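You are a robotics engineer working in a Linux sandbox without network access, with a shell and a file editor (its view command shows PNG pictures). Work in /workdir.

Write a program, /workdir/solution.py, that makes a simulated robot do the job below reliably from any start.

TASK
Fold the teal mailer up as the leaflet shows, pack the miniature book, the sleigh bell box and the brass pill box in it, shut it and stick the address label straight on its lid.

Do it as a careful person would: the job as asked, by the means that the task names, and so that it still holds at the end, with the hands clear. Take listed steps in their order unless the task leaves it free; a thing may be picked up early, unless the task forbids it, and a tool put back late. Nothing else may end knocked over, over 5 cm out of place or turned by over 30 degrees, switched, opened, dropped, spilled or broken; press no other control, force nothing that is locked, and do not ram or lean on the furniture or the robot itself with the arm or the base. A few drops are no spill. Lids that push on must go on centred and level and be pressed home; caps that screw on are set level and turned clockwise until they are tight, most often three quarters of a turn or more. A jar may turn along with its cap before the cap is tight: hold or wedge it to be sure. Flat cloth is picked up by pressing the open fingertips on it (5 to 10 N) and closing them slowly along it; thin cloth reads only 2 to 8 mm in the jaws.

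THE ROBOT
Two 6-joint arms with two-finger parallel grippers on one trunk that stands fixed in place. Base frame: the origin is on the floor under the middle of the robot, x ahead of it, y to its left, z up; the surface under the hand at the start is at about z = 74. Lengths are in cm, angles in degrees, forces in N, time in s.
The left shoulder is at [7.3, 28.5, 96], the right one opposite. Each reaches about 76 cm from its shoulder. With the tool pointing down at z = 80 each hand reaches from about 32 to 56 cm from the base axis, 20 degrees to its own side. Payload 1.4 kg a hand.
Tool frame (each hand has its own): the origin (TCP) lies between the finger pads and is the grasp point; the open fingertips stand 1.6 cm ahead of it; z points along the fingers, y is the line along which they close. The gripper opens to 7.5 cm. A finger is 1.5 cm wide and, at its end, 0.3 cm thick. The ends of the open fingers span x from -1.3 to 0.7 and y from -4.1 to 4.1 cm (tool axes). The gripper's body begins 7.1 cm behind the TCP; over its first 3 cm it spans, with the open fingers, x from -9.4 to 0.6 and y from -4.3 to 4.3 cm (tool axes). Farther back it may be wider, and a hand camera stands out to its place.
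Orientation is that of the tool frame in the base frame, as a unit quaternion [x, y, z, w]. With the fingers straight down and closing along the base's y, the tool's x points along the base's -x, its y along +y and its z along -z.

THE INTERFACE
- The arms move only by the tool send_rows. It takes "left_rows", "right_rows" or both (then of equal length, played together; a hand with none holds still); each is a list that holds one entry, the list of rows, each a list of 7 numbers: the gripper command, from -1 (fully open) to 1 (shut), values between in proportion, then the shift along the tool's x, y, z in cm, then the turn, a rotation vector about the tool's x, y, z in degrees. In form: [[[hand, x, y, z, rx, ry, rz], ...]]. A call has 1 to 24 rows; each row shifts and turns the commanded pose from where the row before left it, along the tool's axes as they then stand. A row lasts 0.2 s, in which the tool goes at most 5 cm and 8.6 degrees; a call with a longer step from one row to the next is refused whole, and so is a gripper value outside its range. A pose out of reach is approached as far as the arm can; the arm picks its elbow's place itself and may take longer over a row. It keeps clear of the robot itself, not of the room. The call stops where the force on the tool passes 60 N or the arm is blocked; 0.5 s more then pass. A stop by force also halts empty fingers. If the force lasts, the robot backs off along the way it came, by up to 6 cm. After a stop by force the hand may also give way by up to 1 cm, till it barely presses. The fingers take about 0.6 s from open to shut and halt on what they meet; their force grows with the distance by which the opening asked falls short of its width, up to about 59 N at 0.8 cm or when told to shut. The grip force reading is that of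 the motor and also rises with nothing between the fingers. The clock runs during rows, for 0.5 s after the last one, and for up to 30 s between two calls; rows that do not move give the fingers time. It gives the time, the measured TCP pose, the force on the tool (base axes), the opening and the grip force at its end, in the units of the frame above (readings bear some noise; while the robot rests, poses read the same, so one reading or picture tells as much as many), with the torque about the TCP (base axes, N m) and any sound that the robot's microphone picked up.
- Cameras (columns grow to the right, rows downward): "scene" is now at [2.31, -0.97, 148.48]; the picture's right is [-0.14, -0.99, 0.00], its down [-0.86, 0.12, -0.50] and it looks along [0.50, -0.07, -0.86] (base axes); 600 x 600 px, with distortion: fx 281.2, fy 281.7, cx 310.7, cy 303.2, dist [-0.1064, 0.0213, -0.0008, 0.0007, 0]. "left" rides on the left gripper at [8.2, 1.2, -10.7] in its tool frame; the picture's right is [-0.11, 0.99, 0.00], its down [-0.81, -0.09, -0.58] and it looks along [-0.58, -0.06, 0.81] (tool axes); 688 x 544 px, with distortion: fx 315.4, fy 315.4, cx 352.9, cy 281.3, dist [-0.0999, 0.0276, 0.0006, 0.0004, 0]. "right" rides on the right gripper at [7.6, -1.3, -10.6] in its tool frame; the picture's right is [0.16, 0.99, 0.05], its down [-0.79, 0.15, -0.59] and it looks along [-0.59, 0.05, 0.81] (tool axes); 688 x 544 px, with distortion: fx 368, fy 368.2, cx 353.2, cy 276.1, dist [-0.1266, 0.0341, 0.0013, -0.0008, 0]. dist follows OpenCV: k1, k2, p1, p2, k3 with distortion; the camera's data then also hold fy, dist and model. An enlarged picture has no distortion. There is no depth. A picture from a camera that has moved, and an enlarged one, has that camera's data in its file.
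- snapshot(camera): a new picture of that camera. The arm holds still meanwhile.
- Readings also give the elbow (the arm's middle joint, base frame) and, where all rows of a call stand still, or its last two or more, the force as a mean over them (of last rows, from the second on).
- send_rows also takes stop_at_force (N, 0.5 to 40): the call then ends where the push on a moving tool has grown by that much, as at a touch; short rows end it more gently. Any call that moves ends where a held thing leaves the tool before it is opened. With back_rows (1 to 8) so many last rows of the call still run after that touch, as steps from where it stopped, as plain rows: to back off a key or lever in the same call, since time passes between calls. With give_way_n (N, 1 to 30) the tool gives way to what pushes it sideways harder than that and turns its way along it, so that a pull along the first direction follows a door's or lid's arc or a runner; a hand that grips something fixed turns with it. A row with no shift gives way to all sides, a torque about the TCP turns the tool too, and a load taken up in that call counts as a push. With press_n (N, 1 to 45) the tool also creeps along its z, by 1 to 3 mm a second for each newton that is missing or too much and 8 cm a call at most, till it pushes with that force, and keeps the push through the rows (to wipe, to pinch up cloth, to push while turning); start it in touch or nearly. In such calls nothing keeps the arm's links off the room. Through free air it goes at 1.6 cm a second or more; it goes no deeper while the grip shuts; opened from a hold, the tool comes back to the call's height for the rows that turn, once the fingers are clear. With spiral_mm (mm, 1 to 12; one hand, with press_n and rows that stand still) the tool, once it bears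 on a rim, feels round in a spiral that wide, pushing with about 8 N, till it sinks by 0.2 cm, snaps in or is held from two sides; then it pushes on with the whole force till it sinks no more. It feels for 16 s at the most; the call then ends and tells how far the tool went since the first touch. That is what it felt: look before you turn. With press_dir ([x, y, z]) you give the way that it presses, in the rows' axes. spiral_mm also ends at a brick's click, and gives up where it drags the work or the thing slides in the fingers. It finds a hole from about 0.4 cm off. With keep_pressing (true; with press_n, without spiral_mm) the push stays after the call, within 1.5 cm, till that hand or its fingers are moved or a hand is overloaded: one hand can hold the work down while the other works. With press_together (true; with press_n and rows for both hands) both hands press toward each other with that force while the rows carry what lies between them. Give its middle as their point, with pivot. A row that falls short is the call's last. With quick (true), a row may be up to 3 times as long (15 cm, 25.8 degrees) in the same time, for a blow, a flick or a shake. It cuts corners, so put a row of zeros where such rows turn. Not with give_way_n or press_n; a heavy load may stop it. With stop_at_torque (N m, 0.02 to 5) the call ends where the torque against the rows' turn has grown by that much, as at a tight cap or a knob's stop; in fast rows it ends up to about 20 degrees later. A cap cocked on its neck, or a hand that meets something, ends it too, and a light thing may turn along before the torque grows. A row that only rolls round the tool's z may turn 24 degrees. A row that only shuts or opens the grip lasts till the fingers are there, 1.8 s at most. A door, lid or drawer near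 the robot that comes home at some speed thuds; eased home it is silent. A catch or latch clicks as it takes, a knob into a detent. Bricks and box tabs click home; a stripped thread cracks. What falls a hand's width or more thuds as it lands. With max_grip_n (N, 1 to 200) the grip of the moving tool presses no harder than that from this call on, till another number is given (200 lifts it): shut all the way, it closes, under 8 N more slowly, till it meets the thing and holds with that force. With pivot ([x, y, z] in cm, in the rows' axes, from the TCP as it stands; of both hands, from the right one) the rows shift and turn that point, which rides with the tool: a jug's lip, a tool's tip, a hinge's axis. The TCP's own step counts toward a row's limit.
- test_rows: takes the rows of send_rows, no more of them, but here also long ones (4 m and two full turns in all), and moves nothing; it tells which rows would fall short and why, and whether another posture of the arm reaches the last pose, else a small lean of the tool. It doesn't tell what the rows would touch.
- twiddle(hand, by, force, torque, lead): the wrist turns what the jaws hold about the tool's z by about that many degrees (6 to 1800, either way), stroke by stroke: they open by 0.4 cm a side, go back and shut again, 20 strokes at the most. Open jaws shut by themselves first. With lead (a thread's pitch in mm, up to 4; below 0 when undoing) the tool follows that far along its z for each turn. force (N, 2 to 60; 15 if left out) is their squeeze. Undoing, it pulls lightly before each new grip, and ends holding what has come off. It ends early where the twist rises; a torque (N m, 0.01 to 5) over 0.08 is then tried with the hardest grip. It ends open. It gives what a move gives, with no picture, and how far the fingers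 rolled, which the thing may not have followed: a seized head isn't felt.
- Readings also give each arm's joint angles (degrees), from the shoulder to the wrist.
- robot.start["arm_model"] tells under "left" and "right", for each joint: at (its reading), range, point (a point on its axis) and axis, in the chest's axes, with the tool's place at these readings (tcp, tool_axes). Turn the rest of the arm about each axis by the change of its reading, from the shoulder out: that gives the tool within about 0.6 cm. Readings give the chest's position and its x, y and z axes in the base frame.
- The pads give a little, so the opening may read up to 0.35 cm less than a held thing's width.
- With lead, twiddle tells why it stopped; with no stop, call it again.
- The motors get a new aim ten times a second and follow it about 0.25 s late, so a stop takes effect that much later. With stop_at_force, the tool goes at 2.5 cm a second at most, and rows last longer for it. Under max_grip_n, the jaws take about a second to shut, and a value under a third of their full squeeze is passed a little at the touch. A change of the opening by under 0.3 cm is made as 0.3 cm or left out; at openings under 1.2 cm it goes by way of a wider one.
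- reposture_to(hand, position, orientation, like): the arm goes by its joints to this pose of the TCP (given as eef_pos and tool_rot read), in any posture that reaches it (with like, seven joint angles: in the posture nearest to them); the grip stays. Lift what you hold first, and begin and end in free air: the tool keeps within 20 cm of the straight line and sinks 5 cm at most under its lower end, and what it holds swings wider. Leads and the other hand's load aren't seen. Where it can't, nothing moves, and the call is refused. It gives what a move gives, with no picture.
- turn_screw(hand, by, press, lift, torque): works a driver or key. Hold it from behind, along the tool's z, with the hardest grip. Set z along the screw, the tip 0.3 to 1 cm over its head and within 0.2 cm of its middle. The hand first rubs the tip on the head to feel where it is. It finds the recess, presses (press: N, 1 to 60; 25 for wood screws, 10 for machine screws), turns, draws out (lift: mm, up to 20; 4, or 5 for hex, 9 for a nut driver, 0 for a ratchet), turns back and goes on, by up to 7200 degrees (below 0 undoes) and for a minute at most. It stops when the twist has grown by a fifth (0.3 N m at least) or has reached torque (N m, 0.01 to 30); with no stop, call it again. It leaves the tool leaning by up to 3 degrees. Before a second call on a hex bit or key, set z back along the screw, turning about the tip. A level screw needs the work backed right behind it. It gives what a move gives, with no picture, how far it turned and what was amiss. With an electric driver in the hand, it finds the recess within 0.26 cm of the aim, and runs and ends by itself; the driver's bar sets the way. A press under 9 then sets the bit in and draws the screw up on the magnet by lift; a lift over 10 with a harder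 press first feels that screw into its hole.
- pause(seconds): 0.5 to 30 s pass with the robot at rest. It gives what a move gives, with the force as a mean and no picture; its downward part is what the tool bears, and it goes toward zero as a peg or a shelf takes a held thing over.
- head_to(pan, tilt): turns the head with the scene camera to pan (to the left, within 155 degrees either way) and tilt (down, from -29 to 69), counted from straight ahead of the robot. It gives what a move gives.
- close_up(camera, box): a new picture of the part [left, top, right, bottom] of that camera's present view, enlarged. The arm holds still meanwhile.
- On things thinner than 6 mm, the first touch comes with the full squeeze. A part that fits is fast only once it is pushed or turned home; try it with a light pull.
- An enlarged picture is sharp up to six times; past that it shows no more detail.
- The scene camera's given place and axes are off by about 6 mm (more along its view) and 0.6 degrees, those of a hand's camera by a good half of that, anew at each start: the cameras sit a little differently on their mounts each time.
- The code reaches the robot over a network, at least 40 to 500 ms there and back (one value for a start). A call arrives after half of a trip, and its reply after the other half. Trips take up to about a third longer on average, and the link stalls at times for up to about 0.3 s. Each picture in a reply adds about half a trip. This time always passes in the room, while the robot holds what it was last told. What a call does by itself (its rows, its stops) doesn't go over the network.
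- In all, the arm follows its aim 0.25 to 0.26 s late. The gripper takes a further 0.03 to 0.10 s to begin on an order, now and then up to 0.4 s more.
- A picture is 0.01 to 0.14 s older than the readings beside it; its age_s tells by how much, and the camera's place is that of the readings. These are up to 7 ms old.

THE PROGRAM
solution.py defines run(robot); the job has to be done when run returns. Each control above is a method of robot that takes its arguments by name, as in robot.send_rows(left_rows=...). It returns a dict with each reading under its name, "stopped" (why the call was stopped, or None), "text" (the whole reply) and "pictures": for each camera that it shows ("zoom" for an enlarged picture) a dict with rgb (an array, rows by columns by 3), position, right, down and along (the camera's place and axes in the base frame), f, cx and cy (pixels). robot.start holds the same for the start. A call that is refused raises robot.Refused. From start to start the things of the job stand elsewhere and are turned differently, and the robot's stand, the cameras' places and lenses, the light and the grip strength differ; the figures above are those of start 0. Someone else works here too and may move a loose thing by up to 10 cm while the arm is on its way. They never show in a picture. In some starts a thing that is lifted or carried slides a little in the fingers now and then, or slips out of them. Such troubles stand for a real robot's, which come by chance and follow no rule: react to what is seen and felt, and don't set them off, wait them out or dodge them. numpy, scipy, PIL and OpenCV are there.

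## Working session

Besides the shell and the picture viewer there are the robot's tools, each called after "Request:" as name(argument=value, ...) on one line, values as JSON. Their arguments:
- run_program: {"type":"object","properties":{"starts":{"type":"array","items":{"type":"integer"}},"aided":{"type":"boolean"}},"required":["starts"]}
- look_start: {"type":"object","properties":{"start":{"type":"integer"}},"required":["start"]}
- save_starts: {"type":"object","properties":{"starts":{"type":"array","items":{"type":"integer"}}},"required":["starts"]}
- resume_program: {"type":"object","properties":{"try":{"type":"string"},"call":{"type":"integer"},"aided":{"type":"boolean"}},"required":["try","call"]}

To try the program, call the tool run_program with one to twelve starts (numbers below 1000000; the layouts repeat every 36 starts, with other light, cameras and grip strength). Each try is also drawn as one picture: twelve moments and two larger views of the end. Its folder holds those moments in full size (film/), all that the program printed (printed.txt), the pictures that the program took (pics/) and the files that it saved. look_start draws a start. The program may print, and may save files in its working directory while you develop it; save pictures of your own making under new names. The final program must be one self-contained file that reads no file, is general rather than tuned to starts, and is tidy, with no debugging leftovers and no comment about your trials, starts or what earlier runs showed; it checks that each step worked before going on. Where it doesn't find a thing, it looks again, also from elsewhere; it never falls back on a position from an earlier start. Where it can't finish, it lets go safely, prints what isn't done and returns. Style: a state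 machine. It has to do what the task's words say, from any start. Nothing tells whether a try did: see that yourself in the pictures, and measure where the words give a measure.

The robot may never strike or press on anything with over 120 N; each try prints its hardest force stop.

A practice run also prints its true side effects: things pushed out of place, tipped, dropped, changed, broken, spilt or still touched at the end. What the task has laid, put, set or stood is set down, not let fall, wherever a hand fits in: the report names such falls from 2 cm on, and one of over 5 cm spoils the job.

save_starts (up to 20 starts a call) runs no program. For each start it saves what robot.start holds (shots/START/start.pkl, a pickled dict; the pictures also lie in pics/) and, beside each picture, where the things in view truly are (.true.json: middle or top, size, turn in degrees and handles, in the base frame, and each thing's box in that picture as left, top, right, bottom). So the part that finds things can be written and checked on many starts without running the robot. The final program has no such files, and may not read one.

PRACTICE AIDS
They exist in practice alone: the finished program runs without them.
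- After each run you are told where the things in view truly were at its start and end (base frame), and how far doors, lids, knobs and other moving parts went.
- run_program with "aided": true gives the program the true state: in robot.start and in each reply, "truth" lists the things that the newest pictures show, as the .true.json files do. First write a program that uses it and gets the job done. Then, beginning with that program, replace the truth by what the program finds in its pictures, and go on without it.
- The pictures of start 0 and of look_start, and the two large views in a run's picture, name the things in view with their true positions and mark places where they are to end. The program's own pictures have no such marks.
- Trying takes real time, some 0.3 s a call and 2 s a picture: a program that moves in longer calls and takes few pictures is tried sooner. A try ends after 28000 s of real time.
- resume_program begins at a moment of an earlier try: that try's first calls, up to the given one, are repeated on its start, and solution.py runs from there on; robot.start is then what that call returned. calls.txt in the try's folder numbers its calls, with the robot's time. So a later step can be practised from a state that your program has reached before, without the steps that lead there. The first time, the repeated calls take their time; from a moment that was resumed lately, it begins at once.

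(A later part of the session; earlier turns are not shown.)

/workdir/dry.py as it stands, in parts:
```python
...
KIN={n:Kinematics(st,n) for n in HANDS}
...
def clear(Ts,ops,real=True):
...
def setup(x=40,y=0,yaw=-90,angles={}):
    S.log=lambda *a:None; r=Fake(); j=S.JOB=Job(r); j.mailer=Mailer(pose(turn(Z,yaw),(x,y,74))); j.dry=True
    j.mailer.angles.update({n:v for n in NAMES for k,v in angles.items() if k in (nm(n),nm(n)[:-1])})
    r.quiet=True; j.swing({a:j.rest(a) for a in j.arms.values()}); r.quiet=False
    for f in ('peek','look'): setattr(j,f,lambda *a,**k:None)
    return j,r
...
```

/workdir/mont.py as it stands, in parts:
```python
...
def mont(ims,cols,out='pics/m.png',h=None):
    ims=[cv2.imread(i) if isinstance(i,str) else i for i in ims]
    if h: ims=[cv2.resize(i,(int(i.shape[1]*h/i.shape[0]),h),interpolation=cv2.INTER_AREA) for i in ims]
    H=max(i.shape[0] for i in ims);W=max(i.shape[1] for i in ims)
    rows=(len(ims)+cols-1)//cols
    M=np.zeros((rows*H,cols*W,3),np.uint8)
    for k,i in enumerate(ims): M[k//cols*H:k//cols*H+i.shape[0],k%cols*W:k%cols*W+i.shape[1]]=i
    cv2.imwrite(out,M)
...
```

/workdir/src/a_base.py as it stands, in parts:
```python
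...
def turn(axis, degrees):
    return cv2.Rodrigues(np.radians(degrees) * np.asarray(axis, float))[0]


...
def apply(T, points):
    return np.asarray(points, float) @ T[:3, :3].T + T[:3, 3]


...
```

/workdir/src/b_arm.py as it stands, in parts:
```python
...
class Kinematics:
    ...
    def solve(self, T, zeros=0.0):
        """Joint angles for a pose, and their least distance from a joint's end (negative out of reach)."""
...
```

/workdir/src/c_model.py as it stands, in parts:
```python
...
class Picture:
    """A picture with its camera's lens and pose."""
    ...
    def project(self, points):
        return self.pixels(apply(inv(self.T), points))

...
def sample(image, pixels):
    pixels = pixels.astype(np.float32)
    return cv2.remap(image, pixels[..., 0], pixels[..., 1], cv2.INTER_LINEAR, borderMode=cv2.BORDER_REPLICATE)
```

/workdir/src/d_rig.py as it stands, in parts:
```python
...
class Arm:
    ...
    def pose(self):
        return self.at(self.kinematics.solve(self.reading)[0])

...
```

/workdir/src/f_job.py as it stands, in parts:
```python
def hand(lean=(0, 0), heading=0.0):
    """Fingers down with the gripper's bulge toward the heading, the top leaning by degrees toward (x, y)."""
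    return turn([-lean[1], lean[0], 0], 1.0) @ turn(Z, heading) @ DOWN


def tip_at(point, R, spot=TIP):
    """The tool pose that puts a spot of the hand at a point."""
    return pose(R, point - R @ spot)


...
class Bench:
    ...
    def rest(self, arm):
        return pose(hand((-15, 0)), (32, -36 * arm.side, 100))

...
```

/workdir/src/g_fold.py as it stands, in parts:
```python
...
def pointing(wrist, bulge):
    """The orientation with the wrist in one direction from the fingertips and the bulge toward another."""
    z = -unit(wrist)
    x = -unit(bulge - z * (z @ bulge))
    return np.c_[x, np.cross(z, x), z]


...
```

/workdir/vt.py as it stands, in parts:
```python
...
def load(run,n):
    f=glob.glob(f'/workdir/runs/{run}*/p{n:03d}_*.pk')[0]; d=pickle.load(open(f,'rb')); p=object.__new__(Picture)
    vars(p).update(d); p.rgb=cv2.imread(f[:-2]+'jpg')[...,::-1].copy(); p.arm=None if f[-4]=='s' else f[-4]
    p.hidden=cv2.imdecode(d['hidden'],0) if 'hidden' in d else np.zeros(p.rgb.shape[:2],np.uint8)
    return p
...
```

```bash
cd /workdir && cat src/i_lid.py src/y_try.py src/z_dev.py; cat lg; cat sub.py; cat dry.py; cat vt.py
```

```text
class Closing(Folding):
    def pin_wall(self, s):
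        """Holds the box down by the top of a side wall, clear of the lid's wing."""
        self.pin(self.arms[s], (9.5 * s, -2, HIGH + CARD), sided(s, 30, -16))

    def fold_wing(self, s=1):
        arm, wing = self.arms[s], ("wing", s)
        crease = Crease(wing, self.mailer.angles, 17.9)

        def facing(azimuth):
            return turn(Z, -s * azimuth) @ sided(s, 55, 0, 180)

        def gripping(angle, opening=0.0):
            return self.station(crease.at(angle, 2.6), facing(angle), opening)

        def on(angle, gap=0.0, force=0.0):
            return self.station(crease.at(angle, 4.4, -0.5 - gap), facing(np.interp(angle, (50, 160), (20, 70))), 0.0,
                                force * crease.out(angle + 90))

        self.pin_wall(-s)
        self.swing({arm: backed(gripping(5, 3.0), 7)})
        self.work(arm, [gripping(5, 3.0)], 6)
        self.rig.move({arm: [gripping(5)] * 6}, max_grip_n=30)
        self.work(arm, [gripping(angle) for angle in range(15, 96, 10)], 5)
        self.peek('swung', arm)
        self.work(arm, [gripping(70), gripping(60, 2.5), gripping(60, 2.5), backed(gripping(60, 2.5), 6)], 6)
        self.work(arm, [backed(on(35, 1), 4), on(35, 1), on(50)], 8)
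        self.work(arm, [on(angle, force=np.interp(angle, (60, 160), (0.5, 2.5))) for angle in np.linspace(65, 165, 7)], 4)
        self.peek('over', arm)
        self.rig.wait(3)
        self.work(arm, [on(angle) for angle in (140, 110, 80)] + [backed(on(70), 6)], 7)
        self.clear_hands(s)
        self.look({"lid": (-30, 30), wing: (20, 130)})
        return "wing_left" if s > 0 else "fold_tuck"

    def wing_left(self):
        return self.fold_wing(-1)

    def fold_tuck(self):
        arm = self.rig.right

        def gripping(lid, tuck, opening=0.0):
            place = folded({**self.mailer.angles, "lid": lid, "tuck": tuck})["tuck"]
            return self.station(apply(place, (3.0, TUCK_Y + 2.8, CARD / 2)),
                                place[:3, :3] @ pointing(turn(Z, -15) @ Y, -X), opening)

        lid, tuck = self.mailer.angles["lid"], self.mailer.angles["tuck"] + 10
        self.pin_wall(-1)
        self.swing({arm: backed(gripping(lid, tuck, 4.0), 6)})
        self.work(arm, [gripping(lid, tuck, 4.0)], 6)
        self.rig.move({arm: [gripping(lid, tuck)] * 7}, max_grip_n=35)
        self.peek('gripped', arm)
        self.work(arm, [gripping(lid - 0.13 * angle, angle) for angle in np.linspace(tuck + 10, 95, 9)], 5)
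        self.peek('bent', arm)
        self.rig.wait(2)
        self.work(arm, [gripping(lid - 7, 75), gripping(lid, 55), *[gripping(lid, 55, 3.0)] * 2, backed(gripping(lid, 55, 3.0), 7)], 6)
        self.swing({arm: self.rest(arm)})
        self.look({"lid": (-20, 40), "tuck": (20, 120)})
        return "lower_lid"

    def lower_lid(self):
        arm, crease = self.rig.right, Crease("lid", self.mailer.angles, -6.0)

        def on(angle, force=0.0):
            return self.station(crease.at(angle, 9.6, -0.15), sided(1, 28, -8), 0.0, force * crease.out(angle + 90), TIP_CORNER * [1, 0, 1])

        start = self.mailer.angles["lid"] - 8
        self.swing({arm: raised(on(start), 9)})
        self.work(arm, [on(start)], 6)
        for w in ((start + 12, 20), (32, 44), (56, 68)):
            self.work(arm, [on(angle, 2.5) for angle in w], 3)
            self.peek(w, arm)
        self.work(arm, [on(50), on(35), raised(on(30), 6)], 6)
        self.swing({arm: self.rest(arm)})
        self.look({"lid": (0, 70), "tuck": (20, 100)})
        return "close_lid"

    def close_lid(self):
        arm = self.rig.right

        def astride(lid, tuck, force=0.0):
            """One fingertip on the tuck flap, the other just over the lid."""
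            places = folded({**self.mailer.angles, "lid": lid, "tuck": tuck})
            rear, front = apply(places["lid"], (-4.5, TUCK_Y - 2.2, -0.3)), apply(places["tuck"], (-4.5, TUCK_Y + 3.6, 0))
            slope = math.degrees(math.atan2(rear[2] - front[2], rear[1] - front[1]))
            R, opening = turn(X, max(slope, 0)) @ sided(1, 28, 0, 180), np.linalg.norm(rear - front)
            return self.station(front, R, opening, force * places["tuck"][:3, :3] @ (0, 0.15, 1), fingertip(R, -Y, opening))

        def pressing(lid, lean, opening, force):
            R = turn(X, lean) @ sided(1, 28, 0, 180)
            point = apply(folded({**self.mailer.angles, "lid": lid})["lid"], (-4.5, TUCK_Y - 2.2, 0))
            return self.station(point, R, opening, -force * Z, fingertip(R, Y, opening))

        lid, tuck = self.mailer.angles["lid"], self.mailer.angles["tuck"]
        self.swing({arm: raised(astride(lid, tuck), 5)})
        self.work(arm, [raised(astride(lid, tuck), 1)], 5)
        self.work(arm, [astride(lid, tuck), astride(52, tuck + 5, 1.3)], 3)
        self.work(arm, [astride(53, angle, np.interp(angle - tuck, (0, 45), (1.3, 4))) for angle in np.linspace(tuck + 12, 112, 6)], 2)
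        self.peek('tucked', arm)
        self.work(arm, [astride(61, 112, 4), astride(71, 108, 3.5)], 2)
        self.peek('entered', arm)
        self.work(arm, [pressing(73, 42, 4.0, 2), pressing(76, 30, 4.5, 2.5)], 1.5)
        self.peek('let', arm)
        self.work(arm, [pressing(82, 15, 5, 3), pressing(90, 8, 5, 4), pressing(93, 8, 5, 8)], 2)
        self.peek('shut', arm)
        self.rig.wait(3)
        self.work(arm, [raised(pressing(90, 8, 5, 0), 6)], 5)
        self.clear_hands(1)
        self.mailer.angles.update({"lid": 90, "tuck": 90, ("wing", 1): 90, ("wing", -1): 90})
        self.look({"lid": (40, 94)})
        return "next"


class Job(Closing):
    def peek(self, tag, *arms):
        self.overview()
        for arm in arms: self.rig.picture(arm)
        self.feel(f'{tag} {truth_text()}', *arms)

    def feel(self, tag, *arms):
        log(tag, *[x for a in arms for x in ('|', apply(inv(self.mailer.T) @ a.pose(), TIP).round(2), (self.mailer.T[:3, :3].T @ a.pushing()).round(1), a.opening, np.degrees((inv(self.mailer.T) @ a.pose())[:2, 2]).round(1))])


import pickle, traceback, time, glob
np.set_printoptions(precision=2, suppress=True, linewidth=220)
LOG = None
def log(*a):
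    global LOG
    if LOG is None: LOG = open('log.txt', 'w')
    print(f'[{Spy.n}]', *[round(float(x), 2) if isinstance(x, (float, np.floating)) else x for x in a], file=LOG, flush=True)
SHORT = {'front wall': 'front', 'back wall': 'back', 'lid': 'lid', 'tuck flap': 'tuck'}
for _w, _s in (('left', -1), ('right', 1)):
    SHORT.update({f'{_w} outer wall': ('outer', _s), f'{_w} wall top': ('top', _s), f'{_w} inner wall': ('inner', _s), f'{_w} front ear': ('front ear', _s), f'{_w} back ear': ('back ear', _s), f'{_w} lid wing': ('wing', _s)})
def nm(n): return n if isinstance(n, str) else {'outer': 'O', 'top': 'T', 'inner': 'I', 'front ear': 'FE', 'back ear': 'BE', 'wing': 'W'}[n[0]] + 'l r'[n[1] + 1]
def fmt(a, least=.9): return ' '.join(f'{nm(n)}={a[n]:.0f}' for n in NAMES if n in a and abs(a[n]) > least)
def truth_text():
    a, m = parse(Spy.truth)
    return fmt({k: v for k, v in a.items() if abs(v - 90) > 6 or k in ('lid', 'tuck') or k[0] == 'wing'}, 2.5) + (f" @{m['centre'][0]},{m['centre'][1]},{m['yaw']:.0f}" + f" tilt{m['tilt']}" * (m['tilt'] > 0) if m else '')
def parse(truth):
    a, m = {}, None
    for t in truth or []:
        if t['name'][12:] in SHORT and t['name'].startswith('teal'): a[SHORT[t['name'][12:]]] = t['now']
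        if t['name'] == 'teal mailer': m = t
    return a, m
class Spy:
    n = 0; truth = None; still = False
    def __init__(s, robot): s.r = robot; s.start = robot.start; s.Refused = robot.Refused
    def __getattr__(s, name):
        def f(**k):
            r = getattr(s.r, name)(**k); Spy.n += 1
            if r['pictures']:
                Spy.truth = (Spy.truth if Spy.still else []) + (r.get('truth') or [])
            Spy.still = bool(r['pictures'])
            extra = [l for l in r['text'].splitlines() if not l.startswith(('left_', 'right_', 'clock', 'chest', 'head pan', 'left joints allow', 'right joints allow'))]
            if extra and not r['pictures']: log('TEXT', extra)
            return r
        return f
_pic = Rig.picture
def _picture(self, arm=None, box=None):
    p = _pic(self, arm, box); tag = f'p{Spy.n:03d}_{arm.name[0] if arm else "s"}'
    cv2.imwrite(tag + '.jpg', p.rgb[..., ::-1], [cv2.IMWRITE_JPEG_QUALITY, 97, cv2.IMWRITE_JPEG_SAMPLING_FACTOR, cv2.IMWRITE_JPEG_SAMPLING_FACTOR_444])
    m = JOB.mailer
    pickle.dump(dict(T=p.T, focal=p.focal, centre=p.centre, dist=p.dist, hidden=cv2.imencode('.png', p.hidden)[1], truth=Spy.truth, M=m and (m.T, dict(m.angles)), hands={a.side: (a.pose(), a.opening) for a in self.arms.values()}), open(tag + '.pk', 'wb'))
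    return p
Rig.picture = _picture
def plain(o):
    if type(o).__module__ == Arm.__module__ and not isinstance(o, type): return {'__c': type(o).__name__, **{k: plain(v) for k, v in vars(o).items() if k not in ('robot', 'teal', 'arm', 'arms')}}
    return o
def unplain(d):
    if isinstance(d, dict) and '__c' in d:
        o = object.__new__(globals()[d['__c']]); vars(o).update({k: unplain(v) for k, v in d.items() if k != '__c'}); return o
    return d
def restore(path, robot):
    state, d = pickle.load(open(path, 'rb')); job = unplain(d)
    job.arms = job.rig.arms = {-1: job.rig.left, 1: job.rig.right}; job.rig.robot = robot; vars(job.rig).setdefault('clicks', 0)
    return state, job
def run(robot):
    global JOB
    robot = Spy(robot)
    if robot.start.get('clock', 1) > 0:
        state, job = restore(f'/workdir/runs/{RESUME[0]}/ck{RESUME[1]:03d}.pkl', robot); Spy.n = RESUME[1]; state = RESUME[2] or state
    else:
        state, job = 'find_blank', Job(robot)
    JOB = job
    try:
        while state and state != STOP:
            log('STATE', state, 'cpu', time.process_time())
            state = getattr(job, state)()
            job.rig.wait()
            pickle.dump((state, plain(job)), open(f'ck{Spy.n:03d}.pkl', 'wb'))
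        log('END', state)
    except Exception:
        log('\n'.join(l for l in traceback.format_exc().splitlines() if l.strip(' ~^'))[-700:])
#!/bin/bash
cd /workdir; date +%T; n=$(ls runs | tail -1 | cut -c1-3); for d in runs/${n}_*; do echo $d; grep -v ' miss \[' $d/log.txt | tail -${1:-60} | cut -c1-${2:-230}; done
import glob
def sub(a,b,n=1):
    hits=[f for f in glob.glob('/workdir/src/*.py') if a in open(f).read()]
    assert len(hits)==1,(a,hits)
    s=open(hits[0]).read(); assert n==0 or s.count(a)==n,(a,s.count(a))
    open(hits[0],'w').write(s.replace(a,b))
"""dry.py state[,state..] [x y yaw] [angles-dict] : kinematic dry run with clearances"""
import sys,pickle,numpy as np,traceback,types
from scipy.spatial.distance import cdist
S=types.ModuleType('S'); sys.modules['S']=S; exec(compile(open('/workdir/solution.py').read(),'solution.py','exec'),S.__dict__)
from S import *
st=pickle.load(open('/workdir/shots/15/start.pkl','rb'))
KIN={n:Kinematics(st,n) for n in HANDS}
def line(a,b,r,n): return [[*p,r] for p in np.linspace(a,b,n)]
def spheres(name,T,opening):
    out=[];tags=[]
    def add(tag,l): out.extend(l); tags.extend([tag]*len(l))
    for s in (-1,1):
        for d,w,t in ((.15,1.0,.25),(.8,1.6,.3),(1.6,2.2,.4),(2.3,2.8,.5),(3,3.4,.65),(4,4.5,1.0),(5,6,1.4),(6,8.5,1.8)):
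            add('fing',line((.62-t/2,s*(opening+t)/2,1.6-d),(.62-w+t/2,s*(opening+t)/2,1.6-d),t/2,int(w)+1))
        add('carr',line((-.5,s*(opening/2+1),-6),(-8.3,s*(opening/2+1),-6),1.1,6))
    for y in (-3,-1,1,3): add('body',line((-.7,y,-8.2),(-8.1,y,-8.2),1.3,5))
    add('motor',line((-4.4,0,-11),(-4.4,0,-16.6),3,4))
    cy=1.3 if name=='left' else -1.3
    add('stalk',line((-1,0,-11.5),(7,cy,-13),.9,6)); add('cam',[[8.8,cy,-11.7,1.9]])
    a=np.array(out); a[:,:3]=apply(T,a[:,:3]); out=list(a)
    q,_=KIN[name].solve(T); _,P,A=KIN[name].chain(q)
    add('j5',line(P[4],P[4]-A[4]*4.5,3,3)); add('neck',line(P[3],P[4]-A[4]*4,3,3)); add('fore',line(P[2],P[3],3.5,10)); add('upper',line(P[1]+.4*(P[2]-P[1]),P[2],3.5,6))
    return np.array(out),np.array(tags)
def clear(Ts,ops,real=True):
    sp={n:spheres(n,Ts[n],ops[n]) for n in HANDS}; (a,ta),(b,tb)=sp['left'],sp['right']
    D=cdist(a[:,:3],b[:,:3])-a[:,3:]-b[:,3]; i,j=np.unravel_index(D.argmin(),D.shape); r={'hh':(D[i,j],ta[i]+'/'+tb[j])}
    c=np.vstack([a,b]); t=np.r_[np.char.add('L',ta),np.char.add('R',tb)]
    d=np.linalg.norm(c[:,:3]-np.clip(c[:,:3],[-12,-42,87],[16,42,89.5]),axis=1)-c[:,3]; r['chest']=(d.min(),t[d.argmin()])
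    nf=np.array([x[1:]!='fing' for x in t])
    r['joint']=min((KIN[n].solve(Ts[n])[1],n[0]+str(KIN[n].solve(Ts[n])[0].round().astype(int))) for n in HANDS)
    if not real: return r
    d=np.where(nf,c[:,2]-c[:,3]-74,99); r['table']=(d.min(),t[d.argmin()])
    best=(99,'')
    m=S.JOB.mailer
    for name,P in zip(NAMES,m.places()):
        p=apply(inv(P),c[:,:3]); o=np.array(PANELS[name][3],np.float32)
        near=np.flatnonzero(nf&(abs(p[:,2]-.15)<c[:,3]+2))
        for k in near:
            d=np.hypot(max(0,-cv2.pointPolygonTest(o,(float(p[k,0]),float(p[k,1])),True)),p[k,2]-.15)-c[k,3]
            if d<best[0]: best=(d,t[k]+'/'+nm(name))
    r['card']=best
    return r
AIMS={n:[] for n in HANDS}; _row=Rig.row
def row(arm,*a):
    r=_row(arm,*a); AIMS[arm.name].append(arm.aim); return r
Rig.row=staticmethod(row)
class Fake:
    Refused=ValueError
    def __init__(s):
        s.start=st; s.T={n:pose(Rotation.from_quat(st[n+'_tool_rot']).as_matrix(),st[n+'_eef_pos']) for n in HANDS}; s.o={n:7.5 for n in HANDS}; s.t=0; s.quiet=False
    def reply(s):
        r={'text':'','stopped':None,'pictures':{},'clock':s.t}
        for n in HANDS:
            arm=getattr(S.JOB.rig,n); T=arm.aim
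            r.update({n+'_eef_pos':T[:3,3],n+'_tool_rot':Rotation.from_matrix(T[:3,:3]).as_quat(),n+'_opening':max(s.o[n],.25),n+'_contact_force':[0,0,0],n+'_gripper_force':0})
        return r
    def pause(s,seconds): s.t+=seconds; return s.reply()
    def send_rows(s,left_rows=None,right_rows=None,**k):
        rows={n:r[0] for n,r in (('left',left_rows),('right',right_rows)) if r}; worst={}; N=len(next(iter(rows.values())))
        for i in range(N):
            for n in rows:
                r=rows[n][i]; s.T[n]=s.T[n]@pose(turn(r[4:],1),r[1:4]); s.o[n]=(1-r[0])*3.75
            if (N-1-i)%2==0:
              real={n:AIMS[n][i-N] if n in rows else getattr(S.JOB.rig,n).aim for n in HANDS}
              for k,v in [*clear(real,s.o).items(),*[(k,(v[0],'cmd '+v[1])) for k,v in clear(s.T,s.o,False).items()]]: worst[k]=min(worst.get(k,v),v)
        s.t+=N*.2+.7
        fr=[f for f in traceback.extract_stack() if f.filename=='solution.py' and f.name not in('move','follow','swing')]
        bad=' '.join(f'{k}={v[0]:.1f}({v[1]})' for k,v in worst.items() if v[0]<{'joint':8,'card':.3,'table':1}.get(k,2.5))
        if bad and not s.quiet: print('>'.join(f'{f.name}:{f.lineno}' for f in fr),bad)
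        return s.reply()
def setup(x=40,y=0,yaw=-90,angles={}):
    S.log=lambda *a:None; r=Fake(); j=S.JOB=Job(r); j.mailer=Mailer(pose(turn(Z,yaw),(x,y,74))); j.dry=True
    j.mailer.angles.update({n:v for n in NAMES for k,v in angles.items() if k in (nm(n),nm(n)[:-1])})
    r.quiet=True; j.swing({a:j.rest(a) for a in j.arms.values()}); r.quiet=False
    for f in ('peek','look'): setattr(j,f,lambda *a,**k:None)
    return j,r
if __name__=='__main__':
    a=sys.argv; j,r=setup(*map(float,a[2:5]),angles=eval('dict('+a[5]+')') if len(a)>5 else {})
    for s in a[1].split(','):
        print('--',s)
        try: eval('j.'+s+('' if '(' in s else '()'))
        except Trouble as e: print([f.lineno for f in traceback.extract_tb(e.__traceback__)][2:-1],e)
    print('time',round(r.t))
import sys,types,pickle,glob,time
S=types.ModuleType('S'); sys.modules['S']=S; exec(compile(open('/workdir/solution.py').read(),'solution.py','exec'),S.__dict__)
from S import *
S.log=print
from mont import mont
def ang(**a): return {n:v for n in NAMES for k,v in a.items() if k in (nm(n),nm(n)[:-1])}
def load(run,n):
    f=glob.glob(f'/workdir/runs/{run}*/p{n:03d}_*.pk')[0]; d=pickle.load(open(f,'rb')); p=object.__new__(Picture)
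    vars(p).update(d); p.rgb=cv2.imread(f[:-2]+'jpg')[...,::-1].copy(); p.arm=None if f[-4]=='s' else f[-4]
    p.hidden=cv2.imdecode(d['hidden'],0) if 'hidden' in d else np.zeros(p.rgb.shape[:2],np.uint8)
    return p
def mailer_of(p):
    m=Mailer(p.M[0].copy()); m.angles.update(p.M[1]); return m
def draw(p,m,scale=1):
    im=cv2.resize(np.where(p.hidden[...,None]>0,p.rgb[...,::-1]//2+np.uint8([60,0,60]),p.rgb[...,::-1]),None,fx=scale,fy=scale).copy()
    for x in visible_rim(p,m.places())[2]: cv2.circle(im,tuple(int(round((v+.5)*scale-.5)) for v in x),1,(0,0,255),-1)
    return im
def show(m,e=None,k=None):
    print(m.T[:3,3],round(rotvec(m.T)[2],1),fmt(m.angles),'' if e is None else ' '.join(f'{nm(n)}:{int(b)}/{int(a)}' for n,a,b in zip(NAMES,e,k) if a))
```

```bash
cd /workdir && ls runs | tail -15; ls runs/043_start15 runs/038_start15 | head -100; cat mont.py; ls shots/15 shots/15/pics; cat shots/15/pics/*scene*.true.json | head -150
```

```text
029_start15
030_start15
031_start15
032_start15
033_start15
034_start15
035_start15
036_start15
037_start15
038_start15
039_start15
040_start15
041_start15
042_start15
043_start15
runs/038_start15:
calls.txt
ck367.pkl
film
film.png
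log.txt
p314_s.jpg
p314_s.pk
p318_s.jpg
p318_s.pk
p319_l.jpg
p319_l.pk
p322_s.jpg
p322_s.pk
p323_l.jpg
p323_l.pk
p327_s.jpg
p327_s.pk
p328_l.jpg
p328_l.pk
p330_s.jpg
p330_s.pk
p331_l.jpg
p331_l.pk
p333_s.jpg
p333_s.pk
p334_l.jpg
p334_l.pk
p336_s.jpg
p336_s.pk
p337_l.jpg
p337_l.pk
p339_s.jpg
p339_s.pk
p343_s.jpg
p343_s.pk
p344_l.jpg
p344_l.pk
p346_s.jpg
p346_s.pk
p347_l.jpg
p347_l.pk
p349_s.jpg
p349_s.pk
p350_l.jpg
p350_l.pk
p353_s.jpg
p353_s.pk
p357_s.jpg
p357_s.pk
p358_r.jpg
p358_r.pk
p360_s.jpg
p360_s.pk
p361_r.jpg
p361_r.pk
p363_s.jpg
p363_s.pk
p364_r.jpg
p364_r.pk
p366_s.jpg
p366_s.pk
pics
printed.txt
solution.py

runs/043_start15:
calls.txt
ck462.pkl
film
film.png
log.txt
p445_s.jpg
p445_s.pk
p446_r.jpg
p446_r.pk
p448_s.jpg
p448_s.pk
p449_r.jpg
p449_r.pk
p451_s.jpg
p451_s.pk
p452_r.jpg
p452_r.pk
p454_s.jpg
p454_s.pk
p455_r.jpg
p455_r.pk
p461_s.jpg
p461_s.pk
pics
printed.txt
solution.py
import cv2,numpy as np,sys
def mont(ims,cols,out='pics/m.png',h=None):
    ims=[cv2.imread(i) if isinstance(i,str) else i for i in ims]
    if h: ims=[cv2.resize(i,(int(i.shape[1]*h/i.shape[0]),h),interpolation=cv2.INTER_AREA) for i in ims]
    H=max(i.shape[0] for i in ims);W=max(i.shape[1] for i in ims)
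    rows=(len(ims)+cols-1)//cols
    M=np.zeros((rows*H,cols*W,3),np.uint8)
    for k,i in enumerate(ims): M[k//cols*H:k//cols*H+i.shape[0],k%cols*W:k%cols*W+i.shape[1]]=i
    cv2.imwrite(out,M)
if __name__=='__main__':
    mont(sys.argv[3:],int(sys.argv[1]),h=int(sys.argv[2]))
shots/15:
pics
start.pkl

shots/15/pics:
000_left.json
000_left.png
000_left.true.json
000_right.json
000_right.png
000_right.true.json
000_scene.json
000_scene.png
000_scene.true.json
{"time_s": 0.0, "things": [{"name": "teal mailer", "centre": [42.3, 0.6, 74.4], "size": [19.6, 11.8, 0.3], "yaw": -102.0, "tilt": 0, "foot_top_z": [74.2, 74.5], "box": [239, 219, 320, 268]}, {"name": "miniature book", "centre": [30.2, -32.8, 75.7], "size": [5.0, 6.9, 1.7], "yaw": 15.0, "tilt": 0, "foot_top_z": [74.9, 76.6], "box": [397, 264, 432, 291]}, {"name": "teal mailer inside", "top": [42.7, 0.6, 74.5], "size": [15.2, 9.1], "yaw": -102.0}, {"name": "sleigh bell box", "centre": [31.5, -45.4, 75.8], "size": [7.9, 5.1, 1.9], "yaw": -6.0, "tilt": 0, "foot_top_z": [74.9, 76.7], "box": [448, 255, 475, 287]}, {"name": "brass pill box", "centre": [34.5, -39.5, 75.7], "size": [4.5, 4.5, 1.7], "yaw": -63.0, "tilt": 0, "foot_top_z": [74.9, 76.5], "box": [427, 252, 446, 270]}, {"name": "address label", "centre": [44.6, 35.9, 81.7], "size": [10.0, 9.2, 0.0], "yaw": -89.0, "tilt": 0, "foot_top_z": [81.7, 81.8], "box": [117, 211, 161, 244]}, {"name": "order tray", "centre": [32.0, -39.6, 74.9], "size": [14.0, 23.8, 1.3], "yaw": -169.0, "tilt": 0, "foot_top_z": [74.2, 75.5], "box": [385, 241, 490, 308]}, {"name": "teal mailer right inner wall", "centre": [38.1, -18.8, 74.4], "handles": [[37.6, -21.1, 74.4]], "moves": "turns", "axis": [-0.98, 0.21, 0.0], "pivot": [38.8, -15.8, 74.4], "now": 0.0, "shut_open": [90.0, 0.0], "box":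 [341, 234, 368, 274]}, {"name": "label feeder", "centre": [48.3, 35.9, 78.0], "size": [12.0, 11.8, 7.5], "yaw": -89.0, "tilt": 0, "foot_top_z": [74.2, 81.7], "box": [116, 195, 175, 247]}, {"name": "teal mailer right wall top", "centre": [38.8, -15.5, 74.4], "moves": "turns", "axis": [-0.98, 0.21, 0.0], "pivot": [38.9, -15.1, 74.4], "now": 0.0, "shut_open": [90.0, 0.0], "box": [338, 234, 345, 272]}, {"name": "teal mailer right front ear", "centre": [31.0, -9.3, 74.4], "handles": [[31.0, -11.4, 74.4]], "moves": "turns", "axis": [-0.98, 0.21, 0.0], "pivot": [31.4, -6.7, 74.4], "now": -0.0, "shut_open": [90.0, 0.0], "box": [309, 269, 332, 291]}, {"name": "teal mailer right outer wall", "centre": [39.6, -12.1, 74.4], "moves": "turns", "axis": [-0.98, 0.21, 0.0], "pivot": [40.2, -9.0, 74.4], "now": -0.0, "shut_open": [90.0, 0.0], "box": [313, 229, 343, 273]}, {"name": "teal mailer left inner wall", "centre": [46.5, 20.1, 74.4], "handles": [[47.0, 22.4, 74.4]], "moves": "turns", "axis": [0.98, -0.21, 0.0], "pivot": [45.9, 17.1, 74.4], "now": 0.0, "shut_open": [90.0, 0.0], "box": [192, 215, 224, 252]}, {"name": "teal mailer right back ear", "centre": [48.5, -13.1, 74.4], "handles": [[47.7, -15.0, 74.4]], "moves": "turns", "axis": [-0.98, 0.21, 0.0], "pivot": [49.2, -10.6, 74.4], "now": 0.0, "shut_open": [90.0, 0.0], "box": [319, 210, 340, 231]}, {"name": "teal mailer left front ear", "centre": [36.2, 14.4, 74.4], "handles": [[37.0, 16.3, 74.4]], "moves": "turns", "axis": [0.98, -0.21, 0.0], "pivot": [35.4, 11.9, 74.4], "now": -0.0, "shut_open": [90.0, 0.0], "box": [215, 256, 240, 278]}, {"name": "mailing carton left flap", "centre": [62.1, 33.3, 83.6], "handles": [[62.0, 33.6, 86.1]], "moves": "turns", "axis": [-0.79, -0.62, 0.0], "pivot": [62.4, 33.0, 80.5], "now": 7.0, "shut_open":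 [-90.0, 60.0], "box": [139, 146, 172, 186]}]}
```

View /workdir/start0/pics/000_scene.png

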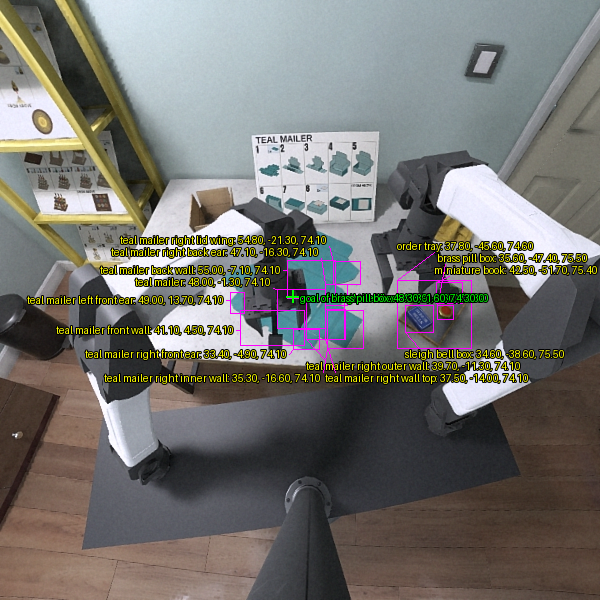

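```bash
cd /workdir && ls runs | tr '\n' ' '; ls runs/010_start15 | head -30 | tr '\n' ' '; nproc; free -g; python3 mont.py 2 700 runs/010_start15/p003_s.jpg runs/043_start15/p461_s.jpg 2>&1 | tail -1; tail -3 runs/043_start15/calls.txt
```

```text
002_start2 004_start3 005_start3 005_start39 005_start75 006_start15 006_start29 007_start15 007_start29 008_start35 009_start15 010_start15 011_start15 012_start15 013_start15 014_start15 015_start15 016_start15 017_start15 018_start15 019_start15 020_start15 021_start15 022_start15 023_start15 024_start15 025_start15 026_start15 027_start15 028_start15 029_start15 030_start15 031_start15 032_start15 033_start15 034_start15 035_start15 036_start15 037_start15 038_start15 039_start15 040_start15 041_start15 042_start15 043_start15 calls.txt ck005.pkl ck068.pkl ck076.pkl ck104.pkl film film.png log.txt p003_s.jpg p003_s.pk p004_s.jpg p004_s.pk p008_l.jpg p008_l.pk p011_l.jpg p011_l.pk p014_l.jpg p014_l.pk p017_l.jpg p017_l.pk p020_l.jpg p020_l.pk p023_l.jpg p023_l.pk p026_l.jpg p026_l.pk p029_l.jpg p029_l.pk p032_l.jpg p032_l.pk 2
               total        used        free      shared  buff/cache   available
Mem:               3           0           3           0           0           3
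Swap:              0           0           0
460 932.6 s send_rows
461 932.9 s close_up
462 934.6 s pause
```

View /workdir/pics/m.png

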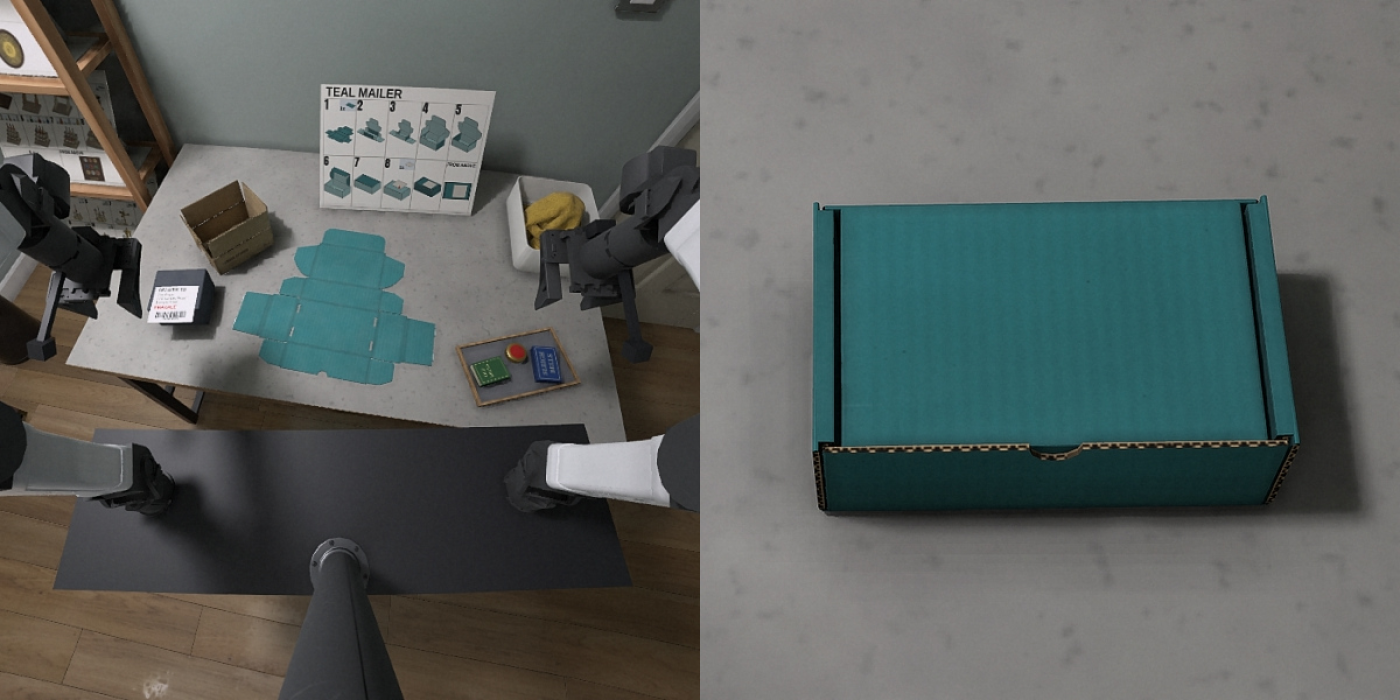

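```bash
cd /workdir && cat > lay.py <<'E'
import json,glob
def things(n):
    d={}
    for f in glob.glob(f'/workdir/shots/{n}/pics/*.true.json'):
        for t in json.load(open(f))['things']: d[t['name']]=t
    return d
E
cat > t.py <<'E'
from dry import *
from lay import things
j,r=setup()
for n in range(36):
    d=things(n); m=d.get('teal mailer'); l=d.get('address label'); f=d.get('label feeder'); t=d.get('order tray'); c=d.get('mailing carton')
    s=lambda o:'%5.1f %5.1f %4.0f'%(*o['centre'][:2],o['yaw']) if o else ' '*16
    out=''
    if l:
        L=pose(turn(Z,l['yaw']),l['centre'])
        for head in (0,180):
            ok=[]
            for lean in range(20,91,5):
                T=L@tip_at(np.array([0,-3,0]),hand((0,-lean),head))
                cl=clear({'left':T,'right':j.rest(j.rig.right)},{'left':3,'right':7},False)
                if cl['joint'][0]>5 and cl['chest'][0]>2: ok.append(lean)
            out+=f' {min(ok)}-{max(ok)}' if ok else ' -----'
    print('%2d'%n,'M',s(m),'L',s(l),'T',s(t),'C',s(c),out)
E
python3 t.py
```

```text
 0 M  48.0  -1.3 -130 L  55.2  33.2  -88 T  37.8 -45.6   41 C                   20-70 20-70
 1 M  34.4  -1.8 -120 L  47.0  32.3 -102 T  27.2 -41.9   51 C                   20-60 20-65
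 2 M  29.7  -0.2 -109 L  25.1  30.8  -85 T  30.2 -38.5 -162 C  54.2  35.9   13  ----- -----
 3 M  39.1  -5.6  -85 L  41.8  37.1 -105 T  41.8 -36.0  -91 C                   ----- 20-65
 4 M  43.5   1.5  -99 L  43.8  37.4 -122 T  45.2 -36.2   26 C                   ----- 20-85
 5 M  42.1  12.0 -112 L  37.4  43.3 -101 T                  C                   ----- 20-70
 6 M  43.9  19.7  171 L  37.2  44.4  -67 T  38.2 -26.2 -101 C                   20-45 20-45
 7 M  28.2  -2.6  -85 L  25.7  36.3  -50 T  44.9 -37.0  -82 C  54.7  37.3  169  ----- -----
 8 M  38.1   2.9 -105 L  34.5  36.9  -72 T                  C                   20-40 20-35
 9 M  37.5  16.5 -110 L  30.4  53.8  -59 T  36.9 -21.0 -123 C                   20-45 20-60
10 M  26.7  -8.4  -93 L  36.2  25.1  -76 T  34.8 -45.5   -8 C                   20-50 20-35
11 M  30.4  18.1  -47 L  28.2  50.5  -83 T                  C                   ----- 20-25
12 M  45.2  -8.8  -98 L  53.9  27.0 -119 T  50.8 -45.1  -87 C                   45-70 20-80
13 M  36.5   8.8  -85 L  25.7  47.9  -94 T                  C                   ----- 75-85
14 M  34.9  10.5  -55 L  34.0  52.7 -112 T                  C                   ----- 20-85
15 M  42.3   0.6 -102 L  44.6  35.9  -89 T  32.0 -39.6 -169 C                   20-60 20-60
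16 M  33.3  -6.0 -167 L  29.8  24.6  -68 T  31.1 -45.4 -124 C                   20-30 -----
17 M  43.6   1.6  -71 L  30.4  40.3  -85 T  43.7 -35.4 -105 C                   20-30 20-30
18 M  44.9  12.5 -109 L  43.8  49.6  -99 T  49.9 -27.9   41 C                   ----- 20-80
19 M  45.7   5.7 -163 L  47.6  36.2 -121 T  33.8 -37.3   -2 C                   ----- 20-80
20 M  45.1  -0.3  -69 L  35.0  37.6 -113 T  49.2 -34.7  -92 C  63.9  29.8  -71  ----- 20-40
21 M  48.6  -0.7 -158 L  45.2  32.2  -58 T  35.2 -37.1  -12 C                   20-75 -----
22 M  42.6   4.6 -129 L  37.5  41.3 -112 T  52.6 -35.0   98 C  63.6  38.5   77  ----- 20-85
23 M  37.4  14.6  -42 L  25.6  51.1  -83 T                  C                   ----- 20-80
24 M  41.0   4.7 -130 L  36.9  43.3  -95 T  39.0 -33.8  -10 C                   ----- 20-65
25 M  30.0   2.3  -87 L  25.4  41.8  -66 T                  C                   ----- -----
26 M  35.4  -6.1  -82 L  31.7  37.3  -88 T                  C                   20-30 20-40
27 M  35.8  -9.4  -91 L  43.4  26.1  -50 T                  C                   20-85 -----
28 M  47.7  -5.0 -110 L  51.1  36.4  -71 T                  C                   20-70 20-65
29 M  38.4  -2.0  -72 L  38.7  34.6  -67 T  52.9 -39.4   27 C                   20-60 20-40
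30 M  46.1  16.1  -76 L  32.1  45.2  -84 T  46.4 -25.3   30 C                   20-20 20-45
31 M  34.9  12.3 -100 L  22.6  49.5  -87 T  43.8 -17.6  -73 C                   ----- 75-85
32 M  32.7   4.3  -97 L  34.0  35.4  -96 T                  C                   20-30 20-40
33 M  37.6  -5.7 -124 L  40.1  33.0  -78 T  32.7 -40.6   -1 C                   20-50 20-45
34 M  33.9  -9.7 -120 L  35.8  23.8 -127 T                  C                   ----- 20-45
35 M  34.4   3.1  -84 L  35.6  40.6 -105 T  36.0 -30.0  -92 C                   ----- 20-45
```

```bash
cd /workdir && cat > t.py <<'E'
from vt import *
from lay import things
ims=[];sz=set()
for n in range(36):
    d=things(n); l=d.get('address label'); st=pickle.load(open(f'shots/{n}/start.pkl','rb')); p=Picture(st['pictures']['scene'])
    f=d.get('label feeder')
    if f: sz.add((tuple(l['size']),tuple(f['size']),tuple(np.round((np.array(f['centre'])-l['centre'])@turn(Z,l['yaw']),0))))
    g=np.dstack([*np.meshgrid(np.arange(-12,12,.15),np.arange(14,-10,-.15)),np.zeros((160,160))])
    ims.append(sample(p.rgb,p.project(apply(pose(turn(Z,l['yaw']),l['centre']),g)))[...,::-1])
print(sz)
mont(ims,9)
E
python3 t.py
```

```text
{((10.0, 9.2, 0.0), (12.0, 11.8, 7.5), (np.float64(0.0), np.float64(4.0), np.float64(-4.0)))}
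```

View /workdir/pics/m.png

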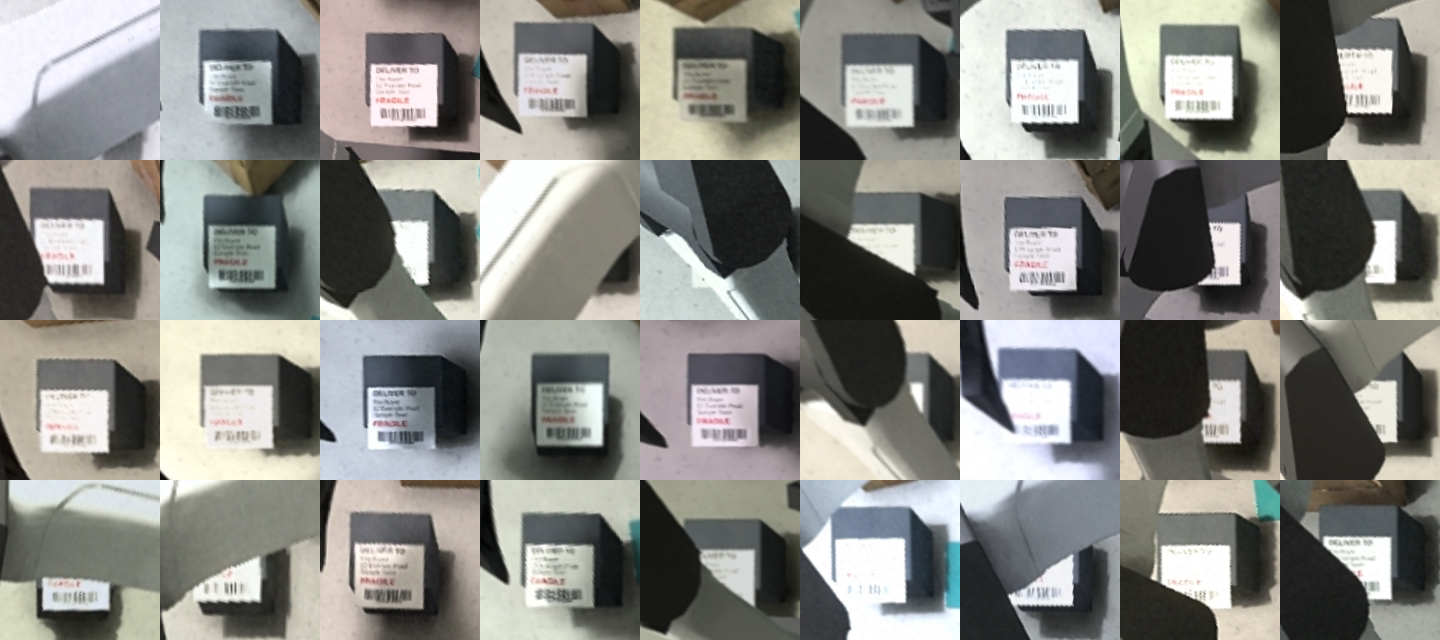

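```bash
cd /workdir && cat > t.py <<'E'
from dry import *
from lay import things
j,r=setup()
def ok(T):
    if KIN['left'].solve(T)[1]<7: return False
    cl=clear({'left':T,'right':j.rest(j.rig.right)},{'left':3,'right':7},False)
    return cl['chest'][0]>2
def R(al,be,fl): return turn(X,-be)@turn(Z,al)@pointing(-Y,fl*X)
def table(L,ups):
    out=''
    for be in (15,30,50):
        for fl in (1,-1):
            out+=' '+''.join('#' if all(ok(L@tip_at(np.array(p),R(al,be,fl))) for p in ups) else '.' for al in range(-75,76,15))
        out+=' |'
    return out
for n in range(36):
    l=things(n)['address label']
    print('%2d %3.0f %3.0f %4.0f'%(n,*l['centre'][:2],l['yaw']),table(pose(turn(Z,l['yaw']),l['centre']),[(0,-5.3,-1),(0,-3,0),(0,-1,6)]))
for x,y,yaw in ((40,0,-90),(40,-7,-90),(40,8,-90),(40,15,-90),(45,0,-90),(45,15,-90),(48,0,-90),(45,0,-110)):
    print('B  %3.0f %3.0f %4.0f'%(x,y,yaw),table(pose(turn(Z,yaw),(x,y,80.6)),[(0,-6,0),(0,-3,0),(0,-1,6)]))
E
python3 t.py
```

```text
 0  55  33  -88  ..#....###. ..##....... | ...#######. .########.. | ...#######. .########.. |
 1  47  32 -102  .........#. ..###...... | ....#..###. ..####...#. | .....###### ..########. |
 2  25  31  -85  ........... ........... | ........... ........... | ........... ........... |
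 3  42  37 -105  ........... ...##...... | ..........# ..####..... | .......#### ..######.## |
 4  44  37 -122  ........... ....##..... | ........... ...####.... | ........... ...######.. |
 5  37  43 -101  ........... ...#....... | ........... ...#..#.... | ..........# ...####.... |
 6  37  44  -67  ........#.. ..#........ | .......###. ........... | ...#..####. .#####.#... |
 7  26  36  -50  ........... ........... | ........... ........... | .........#. ........... |
 8  34  37  -72  ........... ........... | .........#. ........... | ......####. ........... |
 9  30  54  -59  ........... ..#........ | ..........# ..#........ | .......#### ..#..#..... |
10  36  25  -76  ........... ........... | ........... ........... | .....####.. #.......... |
11  28  50  -83  ........... ...#....... | ........... ...#....... | ........... ...#....... |
12  54  27 -119  ..........# ...###..... | .....###### ...######.. | ......##### ...######## |
13  26  48  -94  ........... ........... | ........... ...#....... | ........... ...#....... |
14  34  53 -112  ........... .....###... | ........... ....####... | ........... ....###.#.. |
15  45  36  -89  ........... .###....... | .......#### .####...#.. | ....####### .########.. |
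16  30  25  -68  ........... ........... | ........... ........... | ........... ........... |
17  30  40  -85  ........... ........... | ........... ........... | ........... ........... |
18  44  50  -99  ........... ...###..... | ........... ...####.... | ........##. ...#######. |
19  48  36 -121  ........... ...####.... | ........... ...#####... | ........... ...#######. |
20  35  38 -113  ........... ........... | ........... ........... | ........... ...#....... |
21  45  32  -58  .....###... ........... | ....#####.. #.......... | ########... ####....... |
22  38  41 -112  ........... ....##..... | ........... ...#..#.... | ........... ...#####... |
23  26  51  -83  ........... ...#....... | ........... ...#....... | ........... ...#....... |
24  37  43  -95  ........... ........... | ..........# ..#........ | .........## ..#####...# |
25  25  42  -66  ........... ........... | ........... ........... | ........... ........... |
26  32  37  -88  ........... ........... | ........... ........... | .........## ........... |
27  43  26  -50  .....##.... ........... | ....####... ........... | ..######... ........... |
28  51  36  -71  ......###.. .#......... | .########.. .######.... | .########.. #######.... |
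29  39  35  -67  ........#.. ........... | ......###.. #.......... | .....####.. ###........ |
30  32  45  -84  ........... ........... | ........... ..#........ | .........## ..#........ |
31  23  50  -87  ........... ........... | ........... ...#....... | ........... ...#....... |
32  34  35  -96  ........... ........... | ........... ........... | .........## ........... |
33  40  33  -78  ........#.. ........... | ......####. .##........ | .....#####. .####.#.... |
34  36  24 -127  ........... ...#....... | ........... ..#........ | ..........# ..###...... |
35  36  41 -105  ........... ........... | ........... ........... | ..........# ...#....... |
B   40   0  -90  ........... ........... | .......#... ........... | .######.... ........... |
B   40  -7  -90  ........... ........... | ........... ........... | .######.... ........... |
B   40   8  -90  ........... ........... | .......#... ........... | .#######... ####....... |
B   40  15  -90  ........... ........... | .......##.. ##......... | ##.######.. #####...... |
B   45   0  -90  ......##... ........... | ....####... ...#....... | #######.... ........... |
B   45  15  -90  .......##.. ........... | #....####.. ###........ | #########.. ######..... |
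B   48   0  -90  ......##... ........... | ..######... ####....... | #######.... ........... |
B   45   0 -110  ........#.. ##......... | #########.. #######.... | #########.. ######..... |
```

```bash
cd /workdir && sed -i 's/for be in (15,30,50)/for be in (60,70,80)/; s/range(-75,76,15)/range(-45,46,15)/; s/(0,-3,0),(0,-1,6)\])/(0,-3,0),(0,1,5)])/' t.py && python3 t.py
```

```text
 0  55  33  -88  .###### ####### | .###### ####### | .###### .###### |
 1  47  32 -102  ...#### ####### | ...#### ####### | ..##### .###### |
 2  25  31  -85  ....... ....... | ....... ....... | ....... ....... |
 3  42  37 -105  ....### ####### | ....### .###### | ....### .###### |
 4  44  37 -122  ....... .###### | ....... ..##### | ....... ..##### |
 5  37  43 -101  ......# .#####. | .....## .###### | .....## .###### |
 6  37  44  -67  .###### ######. | .###### ######. | .###### ######. |
 7  26  36  -50  .....## ....... | .....## ....... | ....### ....... |
 8  34  37  -72  .#.#### ###.#.. | .###### #####.. | .###### #####.. |
 9  30  54  -59  ...#### ####### | ...#### ####### | ..##### ####### |
10  36  25  -76  ..##### #...... | ####### ###.... | ####### ####... |
11  28  50  -83  ....... ##..... | ....... .##..#. | .....## .###### |
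12  54  27 -119  ....### .###### | ....### ..##### | ....### ...#### |
13  26  48  -94  ....... .#..... | ....... .##.... | ....... .##.... |
14  34  53 -112  ....... ..###.# | ....... ..##### | ....... ..##### |
15  45  36  -89  ..##### ####### | ..##### ####### | ..##### ####### |
16  30  25  -68  ....### ....... | ...#### ....... | ..##### ....... |
17  30  40  -85  ......# ....... | ....### ##..... | ...#### ####### |
18  44  50  -99  ....... .###### | ....... ..##### | ....... ..##### |
19  48  36 -121  ....... .###### | ....... ..##### | ....... ..##### |
20  35  38 -113  ....... .###... | ....... .#####. | .....## .###### |
21  45  32  -58  ######. ##..... | ######. ##..... | ######. ###.... |
22  38  41 -112  ....... .#####. | ....... .###### | ....... .###### |
23  26  51  -83  ....... .##.... | ....... .##.... | ....... .###... |
24  37  43  -95  ....### ######. | ....### .###### | ....### .###### |
25  25  42  -66  ....... ....... | ......# ....... | ......# ....... |
26  32  37  -88  .....## ##..... | ...#### ####### | ...#### ####### |
27  43  26  -50  ######. ....... | #####.. ....... | #####.. ....... |
28  51  36  -71  ####### #####.. | ####### #####.. | ######. #####.. |
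29  39  35  -67  ####### ####... | ####### ####... | ####### ####... |
30  32  45  -84  ......# #####.. | ....### ####### | ....### ####### |
31  23  50  -87  ....... .#..... | ....... .##.... | ....... .##.... |
32  34  35  -96  .....## ####... | ...#### ####### | ...#### ####### |
33  40  33  -78  ####### #####.. | ####### #####.. | ####### #####.. |
34  36  24 -127  ....... ####... | ....##. ####### | ....##. ####### |
35  36  41 -105  ....... .#####. | .....## .###### | .....## .###### |
B   40   0  -90  #####.. ....... | #####.. ....... | ####... ....... |
B   40  -7  -90  ####... ....... | ####... ....... | ###.... ....... |
B   40   8  -90  ######. ##..... | ######. #...... | #####.. #...... |
B   40  15  -90  ####### ###.... | ######. ###.... | ######. ###.... |
B   45   0  -90  #####.. ....... | ####... ....... | ####... ....... |
B   45  15  -90  ####### ####... | ######. ####... | ######. ####... |
B   48   0  -90  #####.. ....... | ####... ....... | ###.... ....... |
B   45   0 -110  ######. ####... | ######. ####... | #####.. ####... |
```

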